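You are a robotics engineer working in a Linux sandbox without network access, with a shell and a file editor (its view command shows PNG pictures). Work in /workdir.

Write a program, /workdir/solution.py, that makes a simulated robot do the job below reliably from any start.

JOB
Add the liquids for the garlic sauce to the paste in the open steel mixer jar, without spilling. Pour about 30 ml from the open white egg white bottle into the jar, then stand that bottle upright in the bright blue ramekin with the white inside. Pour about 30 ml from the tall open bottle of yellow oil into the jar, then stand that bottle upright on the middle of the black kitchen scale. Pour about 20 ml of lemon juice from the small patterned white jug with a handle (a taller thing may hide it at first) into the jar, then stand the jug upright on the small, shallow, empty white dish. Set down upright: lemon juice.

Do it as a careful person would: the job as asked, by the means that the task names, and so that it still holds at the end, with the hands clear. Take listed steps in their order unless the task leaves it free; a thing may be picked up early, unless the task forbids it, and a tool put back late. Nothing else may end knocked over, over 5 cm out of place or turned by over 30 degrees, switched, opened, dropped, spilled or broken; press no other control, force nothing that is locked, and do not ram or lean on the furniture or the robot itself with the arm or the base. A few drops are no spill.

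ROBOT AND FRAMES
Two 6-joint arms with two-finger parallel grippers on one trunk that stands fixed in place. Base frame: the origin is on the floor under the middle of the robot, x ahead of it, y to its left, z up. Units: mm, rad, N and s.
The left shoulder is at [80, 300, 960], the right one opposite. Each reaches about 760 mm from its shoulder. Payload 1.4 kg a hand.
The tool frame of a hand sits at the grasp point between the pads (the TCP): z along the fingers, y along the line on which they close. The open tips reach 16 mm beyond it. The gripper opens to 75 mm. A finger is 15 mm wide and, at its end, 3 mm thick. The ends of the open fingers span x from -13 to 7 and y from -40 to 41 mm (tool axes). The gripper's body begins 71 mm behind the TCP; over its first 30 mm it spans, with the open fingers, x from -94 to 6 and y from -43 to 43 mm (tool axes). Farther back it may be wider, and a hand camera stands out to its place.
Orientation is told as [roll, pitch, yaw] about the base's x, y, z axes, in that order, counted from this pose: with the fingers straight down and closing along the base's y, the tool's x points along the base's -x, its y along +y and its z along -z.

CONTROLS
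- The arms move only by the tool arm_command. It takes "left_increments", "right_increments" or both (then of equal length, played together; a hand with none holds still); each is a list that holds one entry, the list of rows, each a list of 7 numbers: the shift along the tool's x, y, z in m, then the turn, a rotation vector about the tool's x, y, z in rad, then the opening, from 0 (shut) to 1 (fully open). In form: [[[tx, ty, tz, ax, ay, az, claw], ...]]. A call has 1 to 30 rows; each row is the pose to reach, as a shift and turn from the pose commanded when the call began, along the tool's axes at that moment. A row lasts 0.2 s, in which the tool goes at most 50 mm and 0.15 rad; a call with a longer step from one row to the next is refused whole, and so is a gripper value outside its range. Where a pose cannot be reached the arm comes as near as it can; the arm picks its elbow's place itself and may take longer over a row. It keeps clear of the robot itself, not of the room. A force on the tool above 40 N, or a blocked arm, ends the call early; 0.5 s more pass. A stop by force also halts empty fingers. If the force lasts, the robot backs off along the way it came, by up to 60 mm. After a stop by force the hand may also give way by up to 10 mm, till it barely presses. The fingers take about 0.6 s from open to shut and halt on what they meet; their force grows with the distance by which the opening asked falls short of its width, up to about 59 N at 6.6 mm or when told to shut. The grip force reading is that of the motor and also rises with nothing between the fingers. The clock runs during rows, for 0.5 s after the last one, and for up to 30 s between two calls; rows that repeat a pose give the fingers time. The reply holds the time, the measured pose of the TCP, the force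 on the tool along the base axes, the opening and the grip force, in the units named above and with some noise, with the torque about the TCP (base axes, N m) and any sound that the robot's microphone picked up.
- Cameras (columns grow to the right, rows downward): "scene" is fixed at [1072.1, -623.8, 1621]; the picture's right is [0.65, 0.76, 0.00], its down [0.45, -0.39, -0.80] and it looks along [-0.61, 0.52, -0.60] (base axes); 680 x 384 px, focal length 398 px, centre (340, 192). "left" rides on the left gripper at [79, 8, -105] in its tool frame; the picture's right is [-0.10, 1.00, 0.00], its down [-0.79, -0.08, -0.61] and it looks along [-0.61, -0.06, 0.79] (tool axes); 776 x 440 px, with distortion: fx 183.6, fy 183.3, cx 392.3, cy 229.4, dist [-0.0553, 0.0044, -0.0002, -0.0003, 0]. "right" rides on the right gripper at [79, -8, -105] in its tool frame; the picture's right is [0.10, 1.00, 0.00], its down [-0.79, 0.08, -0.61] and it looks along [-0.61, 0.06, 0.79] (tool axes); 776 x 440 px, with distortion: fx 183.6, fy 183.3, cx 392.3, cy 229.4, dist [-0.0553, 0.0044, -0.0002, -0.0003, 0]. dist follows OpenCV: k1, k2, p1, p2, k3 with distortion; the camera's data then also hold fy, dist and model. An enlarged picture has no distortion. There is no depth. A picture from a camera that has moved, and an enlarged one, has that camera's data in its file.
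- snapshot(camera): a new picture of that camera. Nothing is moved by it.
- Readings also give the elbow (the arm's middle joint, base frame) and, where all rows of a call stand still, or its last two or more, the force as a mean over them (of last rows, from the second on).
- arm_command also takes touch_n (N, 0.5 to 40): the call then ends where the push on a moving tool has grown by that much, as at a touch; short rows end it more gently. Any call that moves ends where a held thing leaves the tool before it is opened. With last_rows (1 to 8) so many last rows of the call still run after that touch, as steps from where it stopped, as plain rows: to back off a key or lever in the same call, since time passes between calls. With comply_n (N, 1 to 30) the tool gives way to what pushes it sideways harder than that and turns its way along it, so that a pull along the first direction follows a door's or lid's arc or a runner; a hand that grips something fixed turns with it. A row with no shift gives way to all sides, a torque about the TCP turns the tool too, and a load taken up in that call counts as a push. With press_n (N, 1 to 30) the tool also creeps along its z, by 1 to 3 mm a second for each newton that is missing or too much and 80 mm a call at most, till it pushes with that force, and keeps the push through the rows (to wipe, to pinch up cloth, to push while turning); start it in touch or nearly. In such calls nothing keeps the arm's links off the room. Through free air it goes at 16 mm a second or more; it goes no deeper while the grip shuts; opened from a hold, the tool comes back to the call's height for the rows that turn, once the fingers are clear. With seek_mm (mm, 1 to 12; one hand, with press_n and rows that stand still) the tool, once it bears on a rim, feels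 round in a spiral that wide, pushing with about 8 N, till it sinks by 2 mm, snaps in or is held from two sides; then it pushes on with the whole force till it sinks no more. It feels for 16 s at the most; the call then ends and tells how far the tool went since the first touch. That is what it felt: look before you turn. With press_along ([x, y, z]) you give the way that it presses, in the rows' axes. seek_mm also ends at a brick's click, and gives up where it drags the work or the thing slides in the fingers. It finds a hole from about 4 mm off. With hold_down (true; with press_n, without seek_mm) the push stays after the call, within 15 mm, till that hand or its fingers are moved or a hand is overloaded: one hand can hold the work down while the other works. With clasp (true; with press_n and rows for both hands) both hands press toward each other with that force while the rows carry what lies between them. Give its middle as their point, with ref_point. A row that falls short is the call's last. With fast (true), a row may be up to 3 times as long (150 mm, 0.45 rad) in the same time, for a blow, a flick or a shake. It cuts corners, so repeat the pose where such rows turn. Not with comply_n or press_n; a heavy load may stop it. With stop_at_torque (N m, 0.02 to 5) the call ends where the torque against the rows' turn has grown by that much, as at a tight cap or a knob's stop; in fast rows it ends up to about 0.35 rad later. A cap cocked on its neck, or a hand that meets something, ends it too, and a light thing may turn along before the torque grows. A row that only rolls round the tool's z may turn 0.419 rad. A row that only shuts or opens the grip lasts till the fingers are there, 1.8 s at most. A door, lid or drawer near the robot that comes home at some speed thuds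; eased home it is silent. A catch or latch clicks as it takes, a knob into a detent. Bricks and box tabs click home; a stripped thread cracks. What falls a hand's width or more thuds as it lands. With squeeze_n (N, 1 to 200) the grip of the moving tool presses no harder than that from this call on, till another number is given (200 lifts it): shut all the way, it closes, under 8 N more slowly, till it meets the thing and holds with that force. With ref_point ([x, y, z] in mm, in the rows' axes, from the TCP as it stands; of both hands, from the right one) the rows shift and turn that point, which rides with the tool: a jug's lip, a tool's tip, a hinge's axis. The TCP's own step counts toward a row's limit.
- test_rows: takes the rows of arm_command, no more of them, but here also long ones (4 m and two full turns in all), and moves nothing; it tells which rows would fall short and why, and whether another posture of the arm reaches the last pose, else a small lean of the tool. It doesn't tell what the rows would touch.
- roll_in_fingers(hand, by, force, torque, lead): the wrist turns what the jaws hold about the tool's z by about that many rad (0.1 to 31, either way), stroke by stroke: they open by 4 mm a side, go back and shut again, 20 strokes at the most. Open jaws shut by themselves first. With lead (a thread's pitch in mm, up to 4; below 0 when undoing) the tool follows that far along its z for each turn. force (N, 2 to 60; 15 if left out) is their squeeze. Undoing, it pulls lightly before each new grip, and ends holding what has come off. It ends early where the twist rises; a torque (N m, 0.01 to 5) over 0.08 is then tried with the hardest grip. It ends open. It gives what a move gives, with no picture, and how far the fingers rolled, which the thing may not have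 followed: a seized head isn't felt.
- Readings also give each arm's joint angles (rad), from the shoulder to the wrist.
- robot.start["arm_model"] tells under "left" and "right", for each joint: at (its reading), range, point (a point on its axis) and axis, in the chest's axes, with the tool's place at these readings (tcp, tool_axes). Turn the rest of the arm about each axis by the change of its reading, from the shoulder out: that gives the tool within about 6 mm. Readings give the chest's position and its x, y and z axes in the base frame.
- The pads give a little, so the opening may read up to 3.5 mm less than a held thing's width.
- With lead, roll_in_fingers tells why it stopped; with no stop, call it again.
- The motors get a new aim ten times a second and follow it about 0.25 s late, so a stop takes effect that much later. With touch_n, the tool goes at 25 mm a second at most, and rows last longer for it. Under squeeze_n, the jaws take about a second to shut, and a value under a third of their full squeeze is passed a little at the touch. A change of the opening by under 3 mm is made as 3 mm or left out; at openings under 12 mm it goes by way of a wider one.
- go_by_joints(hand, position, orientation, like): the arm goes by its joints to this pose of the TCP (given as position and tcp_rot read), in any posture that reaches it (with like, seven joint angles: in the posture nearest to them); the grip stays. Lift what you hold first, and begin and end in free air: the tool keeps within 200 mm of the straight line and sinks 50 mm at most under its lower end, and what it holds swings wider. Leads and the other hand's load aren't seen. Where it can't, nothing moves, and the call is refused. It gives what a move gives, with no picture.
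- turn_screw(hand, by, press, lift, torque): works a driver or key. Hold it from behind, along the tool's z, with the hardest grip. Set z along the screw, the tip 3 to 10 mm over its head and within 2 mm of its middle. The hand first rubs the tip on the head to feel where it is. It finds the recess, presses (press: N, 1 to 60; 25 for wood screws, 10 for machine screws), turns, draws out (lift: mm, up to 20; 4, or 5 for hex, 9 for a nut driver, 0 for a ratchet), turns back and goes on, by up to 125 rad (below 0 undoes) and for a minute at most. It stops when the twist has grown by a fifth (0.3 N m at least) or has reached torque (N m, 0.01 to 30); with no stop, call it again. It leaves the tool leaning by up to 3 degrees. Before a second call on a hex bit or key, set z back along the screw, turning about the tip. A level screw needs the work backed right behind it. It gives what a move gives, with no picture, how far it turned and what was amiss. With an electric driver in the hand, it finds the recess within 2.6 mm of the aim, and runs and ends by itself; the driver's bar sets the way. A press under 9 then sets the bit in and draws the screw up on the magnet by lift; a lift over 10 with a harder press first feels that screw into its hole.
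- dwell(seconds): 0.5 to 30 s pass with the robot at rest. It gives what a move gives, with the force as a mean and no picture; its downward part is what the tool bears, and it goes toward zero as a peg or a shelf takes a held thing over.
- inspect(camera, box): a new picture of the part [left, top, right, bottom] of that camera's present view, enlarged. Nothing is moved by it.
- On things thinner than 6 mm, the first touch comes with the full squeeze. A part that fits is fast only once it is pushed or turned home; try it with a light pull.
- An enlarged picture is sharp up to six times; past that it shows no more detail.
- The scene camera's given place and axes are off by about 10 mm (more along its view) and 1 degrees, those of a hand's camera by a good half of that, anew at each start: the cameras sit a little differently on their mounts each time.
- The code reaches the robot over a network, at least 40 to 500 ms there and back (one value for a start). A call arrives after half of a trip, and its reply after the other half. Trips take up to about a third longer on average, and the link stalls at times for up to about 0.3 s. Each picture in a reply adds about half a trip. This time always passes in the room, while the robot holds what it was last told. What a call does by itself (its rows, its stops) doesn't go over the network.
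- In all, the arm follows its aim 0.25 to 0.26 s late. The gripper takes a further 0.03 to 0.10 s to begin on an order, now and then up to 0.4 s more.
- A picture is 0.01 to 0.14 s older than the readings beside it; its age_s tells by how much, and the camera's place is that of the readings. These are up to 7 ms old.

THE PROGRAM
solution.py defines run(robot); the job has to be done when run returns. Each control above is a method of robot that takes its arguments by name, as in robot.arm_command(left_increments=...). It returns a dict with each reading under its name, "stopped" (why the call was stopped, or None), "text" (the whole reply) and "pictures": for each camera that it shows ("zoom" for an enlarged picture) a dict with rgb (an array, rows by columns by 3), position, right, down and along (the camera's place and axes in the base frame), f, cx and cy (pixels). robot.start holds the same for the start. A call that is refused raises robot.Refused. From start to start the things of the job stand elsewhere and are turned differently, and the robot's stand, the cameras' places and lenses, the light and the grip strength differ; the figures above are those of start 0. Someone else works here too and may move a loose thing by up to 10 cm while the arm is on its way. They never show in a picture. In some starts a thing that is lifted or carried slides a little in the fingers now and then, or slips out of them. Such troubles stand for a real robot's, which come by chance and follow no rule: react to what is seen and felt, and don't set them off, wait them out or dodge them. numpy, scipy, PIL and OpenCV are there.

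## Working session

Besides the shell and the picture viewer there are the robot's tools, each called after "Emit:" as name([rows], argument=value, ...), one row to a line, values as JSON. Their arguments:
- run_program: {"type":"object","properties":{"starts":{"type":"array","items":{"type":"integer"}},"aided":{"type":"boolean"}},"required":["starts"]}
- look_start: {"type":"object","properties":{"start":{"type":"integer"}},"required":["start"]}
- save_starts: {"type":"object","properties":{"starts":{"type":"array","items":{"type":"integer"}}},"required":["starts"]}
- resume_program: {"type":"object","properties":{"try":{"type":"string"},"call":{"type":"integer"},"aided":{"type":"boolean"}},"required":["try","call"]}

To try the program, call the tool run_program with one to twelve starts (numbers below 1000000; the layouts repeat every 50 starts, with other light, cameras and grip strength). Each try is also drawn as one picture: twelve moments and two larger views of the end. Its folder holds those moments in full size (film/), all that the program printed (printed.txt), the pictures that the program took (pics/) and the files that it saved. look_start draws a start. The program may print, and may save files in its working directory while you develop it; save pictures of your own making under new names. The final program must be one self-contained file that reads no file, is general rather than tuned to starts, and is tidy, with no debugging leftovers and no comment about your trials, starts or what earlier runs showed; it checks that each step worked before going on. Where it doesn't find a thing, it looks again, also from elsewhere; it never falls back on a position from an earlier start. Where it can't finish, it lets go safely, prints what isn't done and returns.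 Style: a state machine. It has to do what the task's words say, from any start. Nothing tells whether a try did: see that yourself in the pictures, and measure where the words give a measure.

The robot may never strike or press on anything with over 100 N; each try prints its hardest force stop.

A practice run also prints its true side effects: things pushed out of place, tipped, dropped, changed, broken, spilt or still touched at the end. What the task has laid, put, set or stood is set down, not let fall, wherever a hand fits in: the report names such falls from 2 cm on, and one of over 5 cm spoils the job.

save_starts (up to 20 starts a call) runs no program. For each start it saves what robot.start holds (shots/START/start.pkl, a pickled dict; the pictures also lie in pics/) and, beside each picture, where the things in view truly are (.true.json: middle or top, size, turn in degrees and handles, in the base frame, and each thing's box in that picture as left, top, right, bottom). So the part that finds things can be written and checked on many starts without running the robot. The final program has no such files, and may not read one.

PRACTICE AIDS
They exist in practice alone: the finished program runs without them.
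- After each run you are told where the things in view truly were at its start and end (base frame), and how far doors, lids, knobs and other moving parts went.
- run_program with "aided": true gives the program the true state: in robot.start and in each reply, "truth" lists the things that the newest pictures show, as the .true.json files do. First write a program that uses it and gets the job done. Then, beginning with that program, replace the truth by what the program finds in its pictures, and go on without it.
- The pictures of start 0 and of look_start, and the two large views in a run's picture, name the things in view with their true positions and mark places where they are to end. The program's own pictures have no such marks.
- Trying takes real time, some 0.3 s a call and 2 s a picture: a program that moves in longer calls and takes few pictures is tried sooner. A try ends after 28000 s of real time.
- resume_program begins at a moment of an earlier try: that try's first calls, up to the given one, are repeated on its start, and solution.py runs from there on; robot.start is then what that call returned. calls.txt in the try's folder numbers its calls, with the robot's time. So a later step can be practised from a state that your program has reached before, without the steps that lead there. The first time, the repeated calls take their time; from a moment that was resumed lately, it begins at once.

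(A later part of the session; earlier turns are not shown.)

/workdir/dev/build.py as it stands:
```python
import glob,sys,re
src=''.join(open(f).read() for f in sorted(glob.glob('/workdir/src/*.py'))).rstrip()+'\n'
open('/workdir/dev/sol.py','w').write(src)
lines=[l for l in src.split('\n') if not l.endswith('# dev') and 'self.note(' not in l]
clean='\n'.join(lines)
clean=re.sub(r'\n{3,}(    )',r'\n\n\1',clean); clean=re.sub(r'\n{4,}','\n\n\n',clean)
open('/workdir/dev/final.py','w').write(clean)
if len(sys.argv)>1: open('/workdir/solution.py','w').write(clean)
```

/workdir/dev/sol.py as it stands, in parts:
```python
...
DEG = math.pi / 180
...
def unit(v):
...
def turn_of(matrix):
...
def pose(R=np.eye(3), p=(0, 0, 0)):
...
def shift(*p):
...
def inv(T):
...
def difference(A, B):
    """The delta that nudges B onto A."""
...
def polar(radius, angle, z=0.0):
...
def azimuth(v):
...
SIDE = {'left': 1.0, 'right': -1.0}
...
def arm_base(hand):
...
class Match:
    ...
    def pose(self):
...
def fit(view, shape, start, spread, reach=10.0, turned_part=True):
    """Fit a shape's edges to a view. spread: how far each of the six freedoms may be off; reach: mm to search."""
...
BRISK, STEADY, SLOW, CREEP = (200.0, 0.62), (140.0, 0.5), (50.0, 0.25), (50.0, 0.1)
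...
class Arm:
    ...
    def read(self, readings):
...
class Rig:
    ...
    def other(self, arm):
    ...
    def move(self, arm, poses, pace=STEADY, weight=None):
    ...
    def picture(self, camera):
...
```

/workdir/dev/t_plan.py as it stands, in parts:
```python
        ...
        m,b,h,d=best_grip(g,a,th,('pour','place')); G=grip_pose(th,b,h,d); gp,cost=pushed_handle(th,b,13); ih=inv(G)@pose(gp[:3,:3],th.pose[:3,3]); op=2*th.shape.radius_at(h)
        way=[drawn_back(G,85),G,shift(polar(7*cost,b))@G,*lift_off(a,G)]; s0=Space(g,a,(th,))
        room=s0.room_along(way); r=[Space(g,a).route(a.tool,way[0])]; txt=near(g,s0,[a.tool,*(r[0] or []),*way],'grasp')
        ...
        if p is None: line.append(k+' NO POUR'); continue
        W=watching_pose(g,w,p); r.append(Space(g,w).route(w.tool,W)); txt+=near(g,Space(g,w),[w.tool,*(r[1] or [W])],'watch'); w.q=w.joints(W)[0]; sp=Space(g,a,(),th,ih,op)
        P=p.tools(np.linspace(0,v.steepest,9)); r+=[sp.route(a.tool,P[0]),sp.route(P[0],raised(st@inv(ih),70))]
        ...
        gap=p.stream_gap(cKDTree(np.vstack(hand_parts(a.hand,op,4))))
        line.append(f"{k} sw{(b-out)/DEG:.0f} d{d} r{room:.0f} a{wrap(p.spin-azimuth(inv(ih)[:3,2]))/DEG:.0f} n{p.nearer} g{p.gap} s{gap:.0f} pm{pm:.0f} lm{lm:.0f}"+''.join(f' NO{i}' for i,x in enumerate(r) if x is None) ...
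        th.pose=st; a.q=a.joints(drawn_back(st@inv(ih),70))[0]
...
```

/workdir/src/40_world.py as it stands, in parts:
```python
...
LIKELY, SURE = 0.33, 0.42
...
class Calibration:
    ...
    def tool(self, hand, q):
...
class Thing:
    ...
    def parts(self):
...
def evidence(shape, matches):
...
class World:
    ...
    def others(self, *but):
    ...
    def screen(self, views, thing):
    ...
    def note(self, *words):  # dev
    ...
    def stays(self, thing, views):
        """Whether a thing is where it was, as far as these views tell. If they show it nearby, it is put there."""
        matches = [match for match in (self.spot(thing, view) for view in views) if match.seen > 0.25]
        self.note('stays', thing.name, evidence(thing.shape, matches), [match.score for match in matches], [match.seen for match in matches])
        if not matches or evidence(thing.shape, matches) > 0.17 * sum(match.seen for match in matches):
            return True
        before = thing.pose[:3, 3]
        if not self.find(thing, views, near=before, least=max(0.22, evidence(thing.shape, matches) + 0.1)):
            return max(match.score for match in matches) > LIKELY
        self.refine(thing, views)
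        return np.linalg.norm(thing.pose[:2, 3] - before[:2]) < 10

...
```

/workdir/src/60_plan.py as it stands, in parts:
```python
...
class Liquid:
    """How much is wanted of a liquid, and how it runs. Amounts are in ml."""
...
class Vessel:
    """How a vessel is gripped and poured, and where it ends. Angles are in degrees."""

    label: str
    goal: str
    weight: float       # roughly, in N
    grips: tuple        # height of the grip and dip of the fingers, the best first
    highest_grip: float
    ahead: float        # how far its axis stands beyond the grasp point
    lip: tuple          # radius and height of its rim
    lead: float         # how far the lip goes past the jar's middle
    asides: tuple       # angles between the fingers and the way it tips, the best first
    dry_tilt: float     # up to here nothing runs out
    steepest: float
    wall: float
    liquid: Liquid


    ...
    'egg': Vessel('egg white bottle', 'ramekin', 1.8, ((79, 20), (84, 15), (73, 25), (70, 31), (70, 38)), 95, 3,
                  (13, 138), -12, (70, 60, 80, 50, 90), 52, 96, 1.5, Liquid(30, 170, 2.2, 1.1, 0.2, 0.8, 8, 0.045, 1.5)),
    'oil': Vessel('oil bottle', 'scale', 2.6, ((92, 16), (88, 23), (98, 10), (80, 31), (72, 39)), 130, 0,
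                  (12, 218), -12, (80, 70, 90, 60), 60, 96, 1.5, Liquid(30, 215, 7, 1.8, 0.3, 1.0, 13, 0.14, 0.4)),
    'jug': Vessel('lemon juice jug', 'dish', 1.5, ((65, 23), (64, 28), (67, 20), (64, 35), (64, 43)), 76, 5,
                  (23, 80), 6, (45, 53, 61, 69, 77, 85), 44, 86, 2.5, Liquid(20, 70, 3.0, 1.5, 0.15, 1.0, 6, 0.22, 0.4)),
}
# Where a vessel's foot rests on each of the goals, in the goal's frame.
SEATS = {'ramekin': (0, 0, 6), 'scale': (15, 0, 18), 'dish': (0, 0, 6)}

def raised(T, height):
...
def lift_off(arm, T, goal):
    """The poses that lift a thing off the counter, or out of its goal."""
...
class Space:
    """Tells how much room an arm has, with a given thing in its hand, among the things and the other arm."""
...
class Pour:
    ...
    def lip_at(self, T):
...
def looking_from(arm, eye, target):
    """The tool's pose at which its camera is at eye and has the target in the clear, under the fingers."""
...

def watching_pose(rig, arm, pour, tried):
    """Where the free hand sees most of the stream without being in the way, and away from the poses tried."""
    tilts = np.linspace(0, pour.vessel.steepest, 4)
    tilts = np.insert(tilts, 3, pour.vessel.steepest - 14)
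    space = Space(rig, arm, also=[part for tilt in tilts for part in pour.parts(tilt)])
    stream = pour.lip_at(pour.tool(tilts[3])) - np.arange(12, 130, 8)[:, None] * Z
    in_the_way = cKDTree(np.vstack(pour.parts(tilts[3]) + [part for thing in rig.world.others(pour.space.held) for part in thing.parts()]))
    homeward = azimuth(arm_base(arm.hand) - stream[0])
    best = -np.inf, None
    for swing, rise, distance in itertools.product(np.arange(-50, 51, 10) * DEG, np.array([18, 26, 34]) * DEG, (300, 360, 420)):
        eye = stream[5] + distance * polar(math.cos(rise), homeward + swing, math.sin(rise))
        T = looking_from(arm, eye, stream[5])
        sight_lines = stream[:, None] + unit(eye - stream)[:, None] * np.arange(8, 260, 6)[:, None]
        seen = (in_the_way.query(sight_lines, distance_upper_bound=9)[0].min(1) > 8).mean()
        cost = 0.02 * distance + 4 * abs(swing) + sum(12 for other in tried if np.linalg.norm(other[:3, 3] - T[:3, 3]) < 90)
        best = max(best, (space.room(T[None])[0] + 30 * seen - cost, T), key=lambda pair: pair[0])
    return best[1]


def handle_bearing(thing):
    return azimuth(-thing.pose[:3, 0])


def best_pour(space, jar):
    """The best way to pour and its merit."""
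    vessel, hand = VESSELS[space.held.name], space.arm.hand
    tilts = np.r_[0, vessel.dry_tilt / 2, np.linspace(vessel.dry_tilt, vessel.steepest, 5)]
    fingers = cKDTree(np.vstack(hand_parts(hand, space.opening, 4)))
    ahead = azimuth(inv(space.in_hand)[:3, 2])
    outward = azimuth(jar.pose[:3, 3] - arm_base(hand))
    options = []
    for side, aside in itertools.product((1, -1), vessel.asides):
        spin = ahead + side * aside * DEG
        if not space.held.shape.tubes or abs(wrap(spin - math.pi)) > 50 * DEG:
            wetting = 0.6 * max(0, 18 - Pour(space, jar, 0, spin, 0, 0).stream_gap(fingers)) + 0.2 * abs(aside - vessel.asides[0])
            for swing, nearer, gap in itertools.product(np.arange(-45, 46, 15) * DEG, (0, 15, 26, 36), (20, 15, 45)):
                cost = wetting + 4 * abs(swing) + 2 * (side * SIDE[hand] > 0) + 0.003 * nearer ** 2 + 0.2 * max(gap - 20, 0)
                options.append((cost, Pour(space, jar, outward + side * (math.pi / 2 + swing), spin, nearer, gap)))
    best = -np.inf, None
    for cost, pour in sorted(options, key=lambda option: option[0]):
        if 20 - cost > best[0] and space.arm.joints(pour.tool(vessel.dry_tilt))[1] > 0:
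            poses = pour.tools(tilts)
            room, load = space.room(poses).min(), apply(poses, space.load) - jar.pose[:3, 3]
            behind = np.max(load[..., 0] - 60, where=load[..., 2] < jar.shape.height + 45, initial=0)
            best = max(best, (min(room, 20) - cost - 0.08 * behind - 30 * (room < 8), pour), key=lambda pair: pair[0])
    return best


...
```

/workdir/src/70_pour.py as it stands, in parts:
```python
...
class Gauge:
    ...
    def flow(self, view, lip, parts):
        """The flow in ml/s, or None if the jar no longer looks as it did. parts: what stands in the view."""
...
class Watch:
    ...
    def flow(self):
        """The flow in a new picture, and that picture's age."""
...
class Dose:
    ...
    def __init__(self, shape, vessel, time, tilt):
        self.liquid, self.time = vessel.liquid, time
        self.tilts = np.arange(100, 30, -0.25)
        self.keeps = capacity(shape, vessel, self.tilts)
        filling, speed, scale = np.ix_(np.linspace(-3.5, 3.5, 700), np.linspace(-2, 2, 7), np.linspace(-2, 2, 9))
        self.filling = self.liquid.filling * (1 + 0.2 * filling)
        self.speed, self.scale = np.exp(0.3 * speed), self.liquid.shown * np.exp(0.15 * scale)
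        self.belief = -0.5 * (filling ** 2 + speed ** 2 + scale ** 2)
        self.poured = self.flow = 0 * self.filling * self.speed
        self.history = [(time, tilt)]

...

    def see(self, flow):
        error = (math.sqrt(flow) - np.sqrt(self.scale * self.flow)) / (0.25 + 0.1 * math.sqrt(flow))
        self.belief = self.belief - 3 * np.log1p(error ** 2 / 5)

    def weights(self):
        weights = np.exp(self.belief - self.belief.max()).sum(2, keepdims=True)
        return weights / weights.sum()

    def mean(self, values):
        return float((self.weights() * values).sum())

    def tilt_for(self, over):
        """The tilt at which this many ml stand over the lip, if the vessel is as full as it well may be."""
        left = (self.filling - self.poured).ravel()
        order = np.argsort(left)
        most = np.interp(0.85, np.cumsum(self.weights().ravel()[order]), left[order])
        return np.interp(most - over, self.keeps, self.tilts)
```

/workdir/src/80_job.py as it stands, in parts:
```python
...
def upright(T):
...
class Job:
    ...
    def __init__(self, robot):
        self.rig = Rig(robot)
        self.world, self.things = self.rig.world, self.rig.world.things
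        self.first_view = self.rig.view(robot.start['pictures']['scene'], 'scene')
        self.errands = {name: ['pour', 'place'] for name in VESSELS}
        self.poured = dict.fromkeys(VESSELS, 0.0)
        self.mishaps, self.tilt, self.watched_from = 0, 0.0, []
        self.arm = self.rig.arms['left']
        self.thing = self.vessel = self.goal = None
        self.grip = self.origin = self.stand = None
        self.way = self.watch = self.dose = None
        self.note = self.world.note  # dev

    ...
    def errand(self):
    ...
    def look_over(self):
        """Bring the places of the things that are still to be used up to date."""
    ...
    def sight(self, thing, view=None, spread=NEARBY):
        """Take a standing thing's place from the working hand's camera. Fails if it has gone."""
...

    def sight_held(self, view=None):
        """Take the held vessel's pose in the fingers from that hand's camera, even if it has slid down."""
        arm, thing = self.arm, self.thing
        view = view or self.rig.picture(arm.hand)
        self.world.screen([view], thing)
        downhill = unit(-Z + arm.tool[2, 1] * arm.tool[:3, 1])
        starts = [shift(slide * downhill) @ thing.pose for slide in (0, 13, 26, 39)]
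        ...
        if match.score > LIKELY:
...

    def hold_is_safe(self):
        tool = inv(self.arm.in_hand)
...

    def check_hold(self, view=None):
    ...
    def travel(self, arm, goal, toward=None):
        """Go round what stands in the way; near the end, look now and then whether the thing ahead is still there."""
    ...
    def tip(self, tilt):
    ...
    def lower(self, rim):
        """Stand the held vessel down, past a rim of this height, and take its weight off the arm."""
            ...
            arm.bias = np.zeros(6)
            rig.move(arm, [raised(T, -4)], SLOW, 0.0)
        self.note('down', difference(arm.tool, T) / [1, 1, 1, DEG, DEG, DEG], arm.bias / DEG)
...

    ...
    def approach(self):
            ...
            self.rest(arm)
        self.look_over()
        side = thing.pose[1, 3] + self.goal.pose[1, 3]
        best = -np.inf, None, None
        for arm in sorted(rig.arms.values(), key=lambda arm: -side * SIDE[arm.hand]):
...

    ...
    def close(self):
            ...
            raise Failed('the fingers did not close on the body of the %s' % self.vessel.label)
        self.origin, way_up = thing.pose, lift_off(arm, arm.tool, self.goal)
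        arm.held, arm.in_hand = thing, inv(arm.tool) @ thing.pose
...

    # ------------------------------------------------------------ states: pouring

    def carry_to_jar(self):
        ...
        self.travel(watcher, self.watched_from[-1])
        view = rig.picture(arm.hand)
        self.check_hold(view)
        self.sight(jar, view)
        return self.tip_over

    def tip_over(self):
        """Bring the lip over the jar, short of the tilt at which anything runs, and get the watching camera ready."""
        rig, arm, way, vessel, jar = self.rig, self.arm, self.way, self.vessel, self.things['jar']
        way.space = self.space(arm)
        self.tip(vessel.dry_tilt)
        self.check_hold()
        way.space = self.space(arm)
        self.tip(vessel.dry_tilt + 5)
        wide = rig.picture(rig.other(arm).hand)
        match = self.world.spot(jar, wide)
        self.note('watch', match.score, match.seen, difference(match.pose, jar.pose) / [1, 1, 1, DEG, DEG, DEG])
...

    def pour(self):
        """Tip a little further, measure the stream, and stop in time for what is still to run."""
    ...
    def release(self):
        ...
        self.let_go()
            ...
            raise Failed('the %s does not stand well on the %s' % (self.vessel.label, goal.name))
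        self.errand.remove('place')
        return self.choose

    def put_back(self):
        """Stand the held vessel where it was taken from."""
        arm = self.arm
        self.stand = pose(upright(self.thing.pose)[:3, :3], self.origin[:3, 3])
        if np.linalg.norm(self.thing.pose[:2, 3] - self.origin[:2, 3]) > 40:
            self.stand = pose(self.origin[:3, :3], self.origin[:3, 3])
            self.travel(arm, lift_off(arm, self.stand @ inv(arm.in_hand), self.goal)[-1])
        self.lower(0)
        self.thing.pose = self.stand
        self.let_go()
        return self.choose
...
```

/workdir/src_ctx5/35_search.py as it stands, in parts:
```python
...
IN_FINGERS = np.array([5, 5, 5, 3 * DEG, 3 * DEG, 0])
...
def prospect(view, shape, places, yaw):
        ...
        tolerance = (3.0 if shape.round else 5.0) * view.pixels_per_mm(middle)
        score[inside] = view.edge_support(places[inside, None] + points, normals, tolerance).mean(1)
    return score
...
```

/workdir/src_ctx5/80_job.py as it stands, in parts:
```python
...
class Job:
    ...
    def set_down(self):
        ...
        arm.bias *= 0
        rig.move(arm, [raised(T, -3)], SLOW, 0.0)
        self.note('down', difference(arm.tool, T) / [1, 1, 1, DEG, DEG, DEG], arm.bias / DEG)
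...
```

View /workdir/pics/a.png

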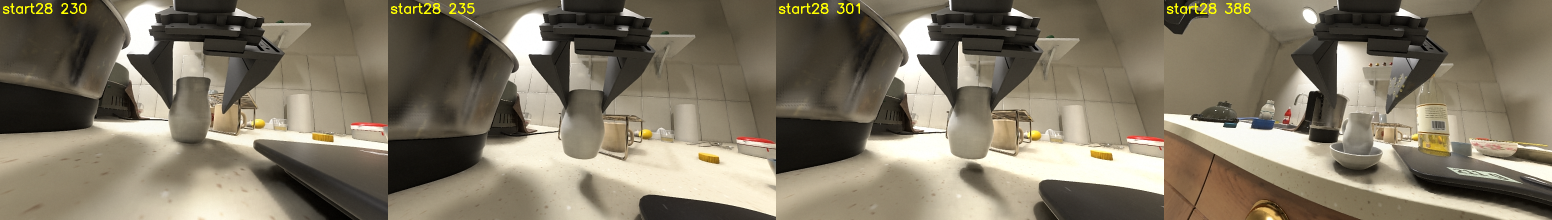

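```bash
cd /workdir && python3 - <<'E'
p='src/35_search.py'; s=open(p).read()
s=s.replace("normals, tolerance).mean(1)","normals, tolerance).sum(1) / max(len(rows), 1)")
open(p,'w').write(s)

p='src/40_world.py'; s=open(p).read()
s=s.replace("if not matches or evidence(thing.shape, matches) > 0.17 * sum(match.seen for match in matches):",
            "if sum((match.score - SURE) * match.seen for match in matches) >= 0:")
open(p,'w').write(s)

p='src/60_plan.py'; s=open(p).read()
old=s[s.index("def watching_pose("):s.index("def handle_bearing(")]
new='''def watching_pose(rig, arm, pour, tried):
    """Where the free hand sees most of the stream against the jar's inside, away from the poses already tried."""
    vessel, rim = pour.vessel, pour.jar.pose[:3, 3] + Z * pour.jar.shape.height
    swept = [part for tilt in np.linspace(vessel.dry_tilt, vessel.steepest - 4, 5) for part in pour.parts(tilt)]
    space = Space(rig, arm, also=swept + pour.parts(0) + pour.parts(vessel.dry_tilt / 2))
    in_the_way = cKDTree(np.vstack(swept + [part for thing in rig.world.others(pour.space.held, pour.jar) for part in thing.parts()]))
    stream = np.r_[pour.lip_at(pour.tool(vessel.steepest - 14))[:2], rim[2]] + np.arange(-64, 45, 4)[:, None] * Z
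    homeward = azimuth(arm_base(arm.hand) - rim)
    best = -np.inf, None
    for swing, rise, distance in itertools.product(np.arange(-50, 51, 10) * DEG, np.array([18, 26, 34, 42]) * DEG, (300, 360, 420)):
        eye = rim + distance * polar(math.cos(rise), homeward + swing, math.sin(rise))
        T, rays = looking_from(arm, eye, rim), unit(eye - stream)
        in_mouth = np.linalg.norm(stream + rays * (rim[2] - stream[:, 2:]) / rays[:, 2:] - rim, axis=1) < 60
        sight_lines = stream[:, None] + rays[:, None] * np.arange(-60, 260, 8)[:, None]
        seen = 4 * np.count_nonzero(in_mouth & (in_the_way.query(sight_lines, distance_upper_bound=17)[0].min(1) > 16))
        room = space.room(T[None])[0]
        cost = 0.02 * distance + 4 * abs(swing) + sum(12 for other in tried if np.linalg.norm(other[:3, 3] - T[:3, 3]) < 90)
        best = max(best, (room - 40 * (room < 18) + 0.7 * min(seen, 48) - cost, T), key=lambda pair: pair[0])
        if best[1] is T:  # dev
            watching_pose.last = f'w{seen}/{swing / DEG:.0f}/{rise / DEG:.0f}/{distance}/r{room:.0f}'  # dev
    return best[1]


'''
s=s.replace(old,new)
s=s.replace("2 * (side * SIDE[hand] > 0)","vessel.crossing * (side * SIDE[hand] > 0)").replace("(0, 15, 26, 36), (20, 15, 45)","(0, 15, 26, 36, 44), (20, 14, 45)")
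s=s.replace("    dry_tilt: float     #","    crossing: float     # what it costs to tip it toward the arm's own side, where it hides the jar\n    dry_tilt: float     #")
s=s.replace("(70, 60, 80, 50, 90), 52,","(70, 60, 80, 50, 90), 20, 52,").replace("(80, 70, 90, 60), 60,","(80, 70, 90, 60), 25, 62,").replace("(45, 53, 61, 69, 77, 85), 44,","(45, 53, 61, 69, 77, 85), 2, 47,")
s=s.replace("SEATS = {'ramekin': (0, 0, 6), 'scale': (15, 0, 18), 'dish': (0, 0, 6)}","SEATS = {'ramekin': (0, 0, 8), 'scale': (17, 0, 18), 'dish': (0, 0, 8)}")
s=s.replace("Liquid(30, 170, 2.2, 1.1, 0.2, 0.8, 8, 0.045, 1.5)","Liquid(30, 170, 2.2, 1.1, 0.2, 0.8, 6.5, 0.045, 1.5)").replace("Liquid(20, 70, 3.0, 1.5, 0.15, 1.0, 6, 0.22, 0.4)","Liquid(20, 70, 2.5, 1.5, 0.25, 0.8, 4.5, 0.08, 0.4)").replace("13, 0.14, 0.4)","12, 0.1, 0.4)")
open(p,'w').write(s)

p='src/70_pour.py'; s=open(p).read()
old=s[s.index("    def see(self, flow):"):s.index("    def weights(self):")]
new='''    def see(self, flow):
        """Weigh in a measured flow. Drops may be missed, and now and then something else is taken for one."""
        noticed = 0.02 + 0.88 * (1 - np.exp(-self.scale * self.flow / 0.35))
        if flow < 0.02:
            self.belief = self.belief + np.log(1 - noticed)
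        else:
            error = np.log((flow + 0.15) / (self.scale * self.flow + 0.15)) / 0.55
            self.belief = self.belief + np.log(noticed) - 3 * np.log1p(error ** 2 / 5)

'''
s=s.replace(old,new).replace("np.exp(0.15 * scale)","np.exp(0.25 * scale)").replace("np.interp(0.85, np.cumsum","np.interp(0.95, np.cumsum")
open(p,'w').write(s)

p='src/80_job.py'; s=open(p).read()
old=s[s.index("    def sight_held(self"):s.index("    def hold_is_safe(")]
new='''    def held_as_seen(self, view, slides=(0,)):
        """The vessel's pose in the fingers as their camera has it, trying these slides downhill; None if not made out."""
        arm, thing = self.arm, self.thing
        self.world.screen([view], thing)
        downhill = unit(arm.tool[2, 1] * arm.tool[:3, 1] - Z)
        matches = [fit(view, thing.shape, shift(slide * downhill) @ thing.pose, IN_FINGERS, 14) for slide in slides]
        match = max(matches, key=lambda match: match.score - 0.002 * np.linalg.norm(match.pose[:3, 3] - thing.pose[:3, 3]))
        self.note('held', [m.score for m in matches], match.seen, difference(match.pose, thing.pose) / [1, 1, 1, DEG, DEG, DEG], arm.weight, arm.width)
        return inv(arm.tool) @ match.pose if match.score > LIKELY else None

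    def sight_held(self, view=None):
        """Follow a slide of the vessel in the fingers, by what has changed in their camera since it was gripped."""
        arm = self.arm
        seen = self.held_as_seen(view or self.rig.picture(arm.hand), (0, 13, 26, 39))
        if seen is not None:
            slide = seen @ inv(self.first_seen)
            if np.linalg.norm(slide[:3, 3]) > 4 or np.linalg.norm(turn_of(slide[:3, :3])) > 2.8 * DEG:
                self.note('SLID', slide[:3, 3], turn_of(slide[:3, :3]) / DEG)
                self.first_seen, arm.in_hand = seen, slide @ arm.in_hand
                self.thing.pose = arm.tool @ arm.in_hand

'''
s=s.replace(old,new)
old=s[s.index("        self.origin, way_up = thing.pose"):s.index("    # ------------------------------------------------------------ states: pouring")]
new='''        view = rig.picture(arm.hand)
        self.sight(thing, view)
        self.origin, arm.in_hand = thing.pose, inv(arm.tool) @ thing.pose
        arm.in_hand[1, 3] = 0
        arm.held, thing.pose = thing, arm.tool @ arm.in_hand
        seen = self.held_as_seen(view)
        self.first_seen = arm.in_hand if seen is None else seen
        return self.lift

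    def lift(self):
        self.rig.move(self.arm, lift_off(self.arm, self.arm.tool, self.goal), SLOW, self.vessel.weight)
        self.check_hold()
        return self.choose

'''
s=s.replace(old,new)
s=s.replace("self.grip = self.origin = self.stand = None","self.grip = self.origin = self.first_seen = self.stand = None")
s=s.replace('''        self.look_over()
        self.check_hold()
        merit, self.stand''','''        self.look_over()
        self.sight_held()
        merit, self.stand''')
s=s.replace("self.tip(vessel.dry_tilt + 5)","self.tip(vessel.dry_tilt + 3)").replace("raised(T, -4)","raised(T, -3)")
s=s.replace('''        self.errand.remove('place')
        return self.choose
''','''        if 'pour' not in self.errand:
            self.errand.remove('place')
        return self.choose
''')
old=s[s.index("    def put_back(self):"):s.index("        self.lower(0)")]
new='''    def put_back(self):
        """Stand the held vessel down for the time being: where it was taken from if it is still there, else on its goal."""
        arm = self.arm
        self.stand = pose(upright(self.thing.pose)[:3, :3], self.origin[:3, 3])
        if np.linalg.norm(self.thing.pose[:2, 3] - self.origin[:2, 3]) > 45:
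            if self.goal.pose is not None:
                return self.carry_to_goal
            self.stand = self.origin
            self.travel(arm, raised(self.stand, 25) @ inv(arm.in_hand))
'''
s=s.replace(old,new)
open(p,'w').write(s)
p='dev/t_plan.py'; s=open(p).read()
s=s.replace("lift_off(a,G)","lift_off(a,G,T[v.goal])").replace("watching_pose(g,w,p)","watching_pose(g,w,p,[])").replace("pm{pm:.0f} lm{lm:.0f}\"","pm{pm:.0f} lm{lm:.0f} {watching_pose.last}\"")
open(p,'w').write(s)
E
python3 dev/build.py; cd dev; (python3 t_plan.py 'range(0,15)' > ../pics/p1.txt 2>&1 &  python3 t_plan.py 'range(15,30)' > ../pics/p2.txt 2>&1; wait); cat ../pics/p1.txt ../pics/p2.txt
```

```text
0 egg sw0 d15 r24 a-80 n26 g20 s16 pm14 lm32 w36/20/18/300/r35 | oil sw-10 d23 r20 a80 n0 g20 s26 pm18 lm35 w44/-10/18/300/r35 | jug sw-5 d28 r26 a85 n36 g20 s0 pm-5 lm35 w20/-20/18/300/r35
1 egg sw0 d20 r30 a-70 n15 g20 s19 pm18 lm35 w60/20/26/300/r35 | oil sw0 d31 r25 a80 n0 g20 s17 pm17 lm35 w64/0/26/300/r35 | jug sw-10 d28 r25 a53 n26 g20 s8 pm9 lm34 w44/-30/26/300/r32
2 egg sw0 d20 r30 a-70 n15 g20 s19 pm18 lm35 w52/20/26/300/r35 [place cap 16] | oil sw-5 d23 r27 a80 n0 g20 s26 pm18 lm35 w64/0/26/300/r35 | jug sw-5 d23 r24 a61 n26 g20 s5 pm5 lm32 w36/-10/26/360/r35
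3 egg sw0 d20 r30 a-70 n0 g20 s19 pm19 lm35 w56/20/26/300/r35 [place cap 11] | oil sw20 d23 r26 a80 n0 g20 s26 pm18 lm35 w64/0/26/300/r35 | jug sw-5 d23 r22 a61 n15 g20 s5 pm7 lm32 w40/-10/26/360/r35
4 egg sw0 d20 r30 a-70 n15 g20 s19 pm18 lm35 w52/20/26/300/r35 [place cap 19] | oil sw5 d31 r28 a80 n0 g20 s17 pm17 lm35 w64/-10/26/300/r35 | jug sw-25 d35 r24 a77 n0 g20 s1 pm2 lm35 w24/-30/18/300/r35
5 egg sw0 d20 r30 a-70 n15 g20 s19 pm18 lm34 w56/20/26/300/r35 | oil sw0 d16 r33 a80 n0 g20 s35 pm18 lm35 w64/0/26/300/r35 | jug sw-15 d23 r24 a53 n36 g20 s8 pm8 lm32 w32/0/26/360/r35
6 egg sw0 d20 r30 a-70 n15 g20 s19 pm18 lm35 w52/20/26/300/r35 | oil sw10 d31 r28 a80 n0 g20 s17 pm17 lm35 w64/-10/26/300/r35 | jug sw-20 d28 r25 a-61 n36 g20 s5 pm3 lm35 w8/10/18/360/r35
7 egg sw5 d15 r24 a-70 n15 g20 s20 pm18 lm32 w60/20/26/300/r35 | oil sw-5 d16 r24 a80 n0 g20 s35 pm18 lm35 w64/0/26/300/r35 | jug sw-5 d23 r24 a-61 n26 g20 s5 pm4 lm32 w12/-30/18/300/r35
8 egg sw0 d20 r30 a-70 n0 g20 s19 pm18 lm35 w40/20/26/300/r35 [place cap 11] | oil sw10 d23 r28 a80 n0 g20 s26 pm18 lm35 w64/0/26/300/r35 | jug sw-5 d23 r24 a-61 n26 g20 s5 pm4 lm32 w12/-30/18/300/r35
9 egg sw0 d20 r30 a-70 n15 g20 s19 pm18 lm35 w52/10/26/300/r35 | oil sw0 d23 r21 a80 n0 g20 s26 pm18 lm35 w64/0/26/300/r35 | jug sw-35 d28 r29 a53 n15 g20 s8 pm11 lm35 w44/0/26/360/r35
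10 egg sw0 d15 r24 a-70 n26 g20 s20 pm17 lm32 w36/20/18/300/r35 [place cap 4] | oil sw-5 d31 r26 a80 n15 g20 s17 pm18 lm35 w40/-10/18/300/r35 | jug sw-30 d23 r15 a-85 n15 g20 s1 pm-1 lm32 w20/0/18/360/r35
11 egg sw0 d15 r24 a-80 n26 g20 s16 pm14 lm32 w36/20/18/300/r35 | oil sw5 d16 r25 a80 n0 g20 s35 pm18 lm35 w44/-10/18/300/r35 | jug sw-5 d23 r23 a-85 n26 g20 s1 pm-3 lm32 w16/0/18/360/r35
12 egg sw0 d15 r24 a-80 n26 g20 s16 pm14 lm32 w36/20/18/300/r35 | oil sw-25 d23 r23 a80 n0 g20 s26 pm18 lm35 w44/-10/18/300/r35 | jug sw-5 d28 r22 a85 n36 g20 s0 pm-5 lm35 w20/-20/18/300/r35
13 egg sw0 d20 r30 a-70 n0 g20 s19 pm19 lm35 w44/30/18/300/r35 [place cap 19] | oil sw10 d31 r27 a80 n0 g20 s17 pm17 lm35 w64/-10/26/300/r35 | jug sw-5 d28 r25 a69 n26 g20 s2 pm2 lm35 w24/-20/18/300/r35
14 egg sw0 d20 r30 a-70 n15 g20 s19 pm18 lm35 w52/20/26/300/r35 | oil sw0 d16 r32 a80 n0 g20 s35 pm18 lm35 w64/0/26/300/r35 | jug sw-25 d23 r24 a61 n26 g20 s5 pm5 lm32 w36/-10/26/360/r35
15 egg sw0 d20 r30 a-70 n15 g20 s19 pm18 lm35 w52/20/26/300/r35 | oil sw10 d31 r24 a80 n0 g20 s17 pm17 lm35 w64/-10/26/300/r35 | jug sw0 d28 r30 a69 n15 g20 s2 pm4 lm35 w36/-20/26/360/r35
16 egg sw0 d15 r24 a-70 n15 g20 s20 pm18 lm32 w40/20/18/300/r35 | oil sw0 d31 r25 a80 n15 g20 s17 pm17 lm35 w56/0/26/300/r35 | jug sw-35 d23 r19 a85 n15 g20 s1 pm0 lm32 w28/-20/18/300/r35
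17 egg sw0 d20 r30 a-70 n0 g20 s19 pm19 lm35 w40/20/26/300/r35 | oil sw-10 d16 r31 a80 n0 g20 s35 pm18 lm35 w64/0/26/300/r35 | jug sw-10 d23 r23 a-69 n15 g20 s2 pm3 lm32 w20/10/18/360/r35
18 egg sw-60 d20 r29 a-70 n15 g20 s19 pm18 lm35 w52/10/26/300/r35 [grasp mixer 10] | oil sw20 d16 r21 a80 n0 g20 s35 pm18 lm35 w64/0/26/300/r35 | jug sw-5 d28 r25 a53 n15 g20 s8 pm11 lm35 w44/0/26/360/r35
19 egg sw-20 d20 r25 a-70 n0 g20 s19 pm19 lm35 w64/20/26/300/r35 | oil sw-15 d16 r26 a80 n15 g20 s35 pm17 lm35 w60/0/26/300/r35 | jug sw-10 d23 r24 a61 n15 g20 s5 pm7 lm32 w44/-20/26/300/r35
20 egg sw20 d15 r24 a-80 n26 g20 s16 pm14 lm32 w36/20/18/300/r35 | oil sw10 d23 r31 a80 n0 g20 s26 pm18 lm35 w44/-10/18/300/r35 | jug sw-10 d23 r24 a-85 n26 g20 s1 pm-3 lm32 w16/0/18/360/r35
21 egg sw0 d20 r30 a-70 n0 g20 s19 pm18 lm35 w64/30/26/300/r35 | oil sw20 d23 r27 a80 n0 g20 s26 pm18 lm35 w64/0/26/300/r35 | jug sw0 d23 r24 a-45 n15 g20 s11 pm13 lm32 w20/-40/18/300/r35
22 egg sw-45 d20 r29 a-70 n0 g20 s19 pm19 lm35 w32/20/18/300/r35 [grasp mixer 21] | oil sw-15 d16 r29 a80 n0 g20 s35 pm18 lm35 w64/0/26/300/r35 | jug sw-20 d28 r29 a85 n15 g20 s0 pm-1 lm35 w36/-30/26/300/r35
23 egg sw0 d20 r30 a-70 n15 g20 s19 pm18 lm35 w52/20/26/300/r35 [place cap 17] | oil sw10 d16 r19 a80 n0 g20 s35 pm18 lm35 w64/0/26/300/r35 | jug sw-45 d23 r23 a61 n26 g20 s5 pm5 lm32 w36/-10/26/360/r35
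24 egg sw0 d15 r24 a-70 n15 g20 s20 pm18 lm32 w60/20/26/300/r35 | oil sw40 d31 r28 a80 n0 g20 s17 pm18 lm35 w64/0/26/300/r35 | jug sw-25 d28 r22 a69 n15 g20 s2 pm3 lm35 w36/-10/26/360/r35
25 egg sw20 d15 r24 a-70 n26 g20 s20 pm17 lm32 w40/20/18/300/r35 | oil sw0 d31 r22 a80 n15 g20 s17 pm17 lm35 w56/0/26/420/r32 | jug sw-35 d23 r15 a85 n15 g20 s1 pm1 lm32 w8/-30/18/300/r35
26 egg sw0 d20 r30 a-70 n0 g20 s19 pm19 lm35 w52/20/26/300/r35 | oil sw-25 d23 r25 a80 n0 g20 s26 pm18 lm35 w64/0/26/300/r35 | jug sw-25 d28 r25 a-69 n15 g20 s2 pm3 lm35 w20/10/26/360/r35
27 egg sw0 d15 r24 a-80 n26 g20 s16 pm14 lm32 w36/20/18/300/r35 | oil sw-5 d16 r26 a80 n0 g20 s35 pm18 lm35 w44/-10/18/300/r35 | jug sw0 d23 r22 a-85 n26 g20 s1 pm-3 lm32 w16/0/18/360/r35
28 egg sw0 d15 r24 a-80 n26 g20 s16 pm14 lm32 w36/20/18/300/r35 [place cap 6] | oil sw10 d31 r26 a80 n26 g20 s17 pm16 lm35 w36/-10/18/300/r35 | jug sw0 d23 r9 a-85 n26 g20 s1 pm-3 lm32 w16/0/18/360/r35
29 egg sw0 d20 r27 a-70 n15 g20 s19 pm18 lm35 w52/20/26/300/r35 | oil sw5 d16 r23 a80 n0 g20 s35 pm18 lm35 w64/0/26/300/r35 | jug sw-40 d23 r24 a61 n26 g20 s5 pm5 lm32 w36/-10/26/360/r35
```

```bash
cd /workdir; ls; ls dev src; wc -l src/*.py
```

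```text
dev
pics
runs
shots
solution.py
src
src_ctx5
start0
dev:
__pycache__
build.py
cal.pkl
cal2.pkl
cal3.pkl
data.py
expt.py
final.py
harness.py
kin.py
manh.pkl
mont.py
replay.py
rig.py
run014.py
sol.py
t_cal.py
t_cal2.py
t_cal3.py
t_cal4.py
t_cal5.py
t_col.py
t_diff.py
t_fing.py
t_fing2.py
t_fit.py
t_gauge.py
t_gauge0.py
t_grip.py
t_log.py
t_manh.py
t_map.py
t_moved.py
t_plan.py
t_pour.py
t_prof.py
t_prof2.py
t_rect.py
t_res.py
t_sag.py
t_search.py
t_show.py
t_sides.py
t_v.py
t_views.py
t_watch.py
t_z.py
util.py
views.py

src:
10_geometry.py
20_shapes.py
25_robot_shape.py
30_vision.py
35_search.py
40_world.py
50_rig.py
60_plan.py
70_pour.py
80_job.py
  155 src/10_geometry.py
  140 src/20_shapes.py
   35 src/25_robot_shape.py
  240 src/30_vision.py
   90 src/35_search.py
  192 src/40_world.py
  165 src/50_rig.py
  284 src/60_plan.py
  148 src/70_pour.py
  459 src/80_job.py
 1908 total
```

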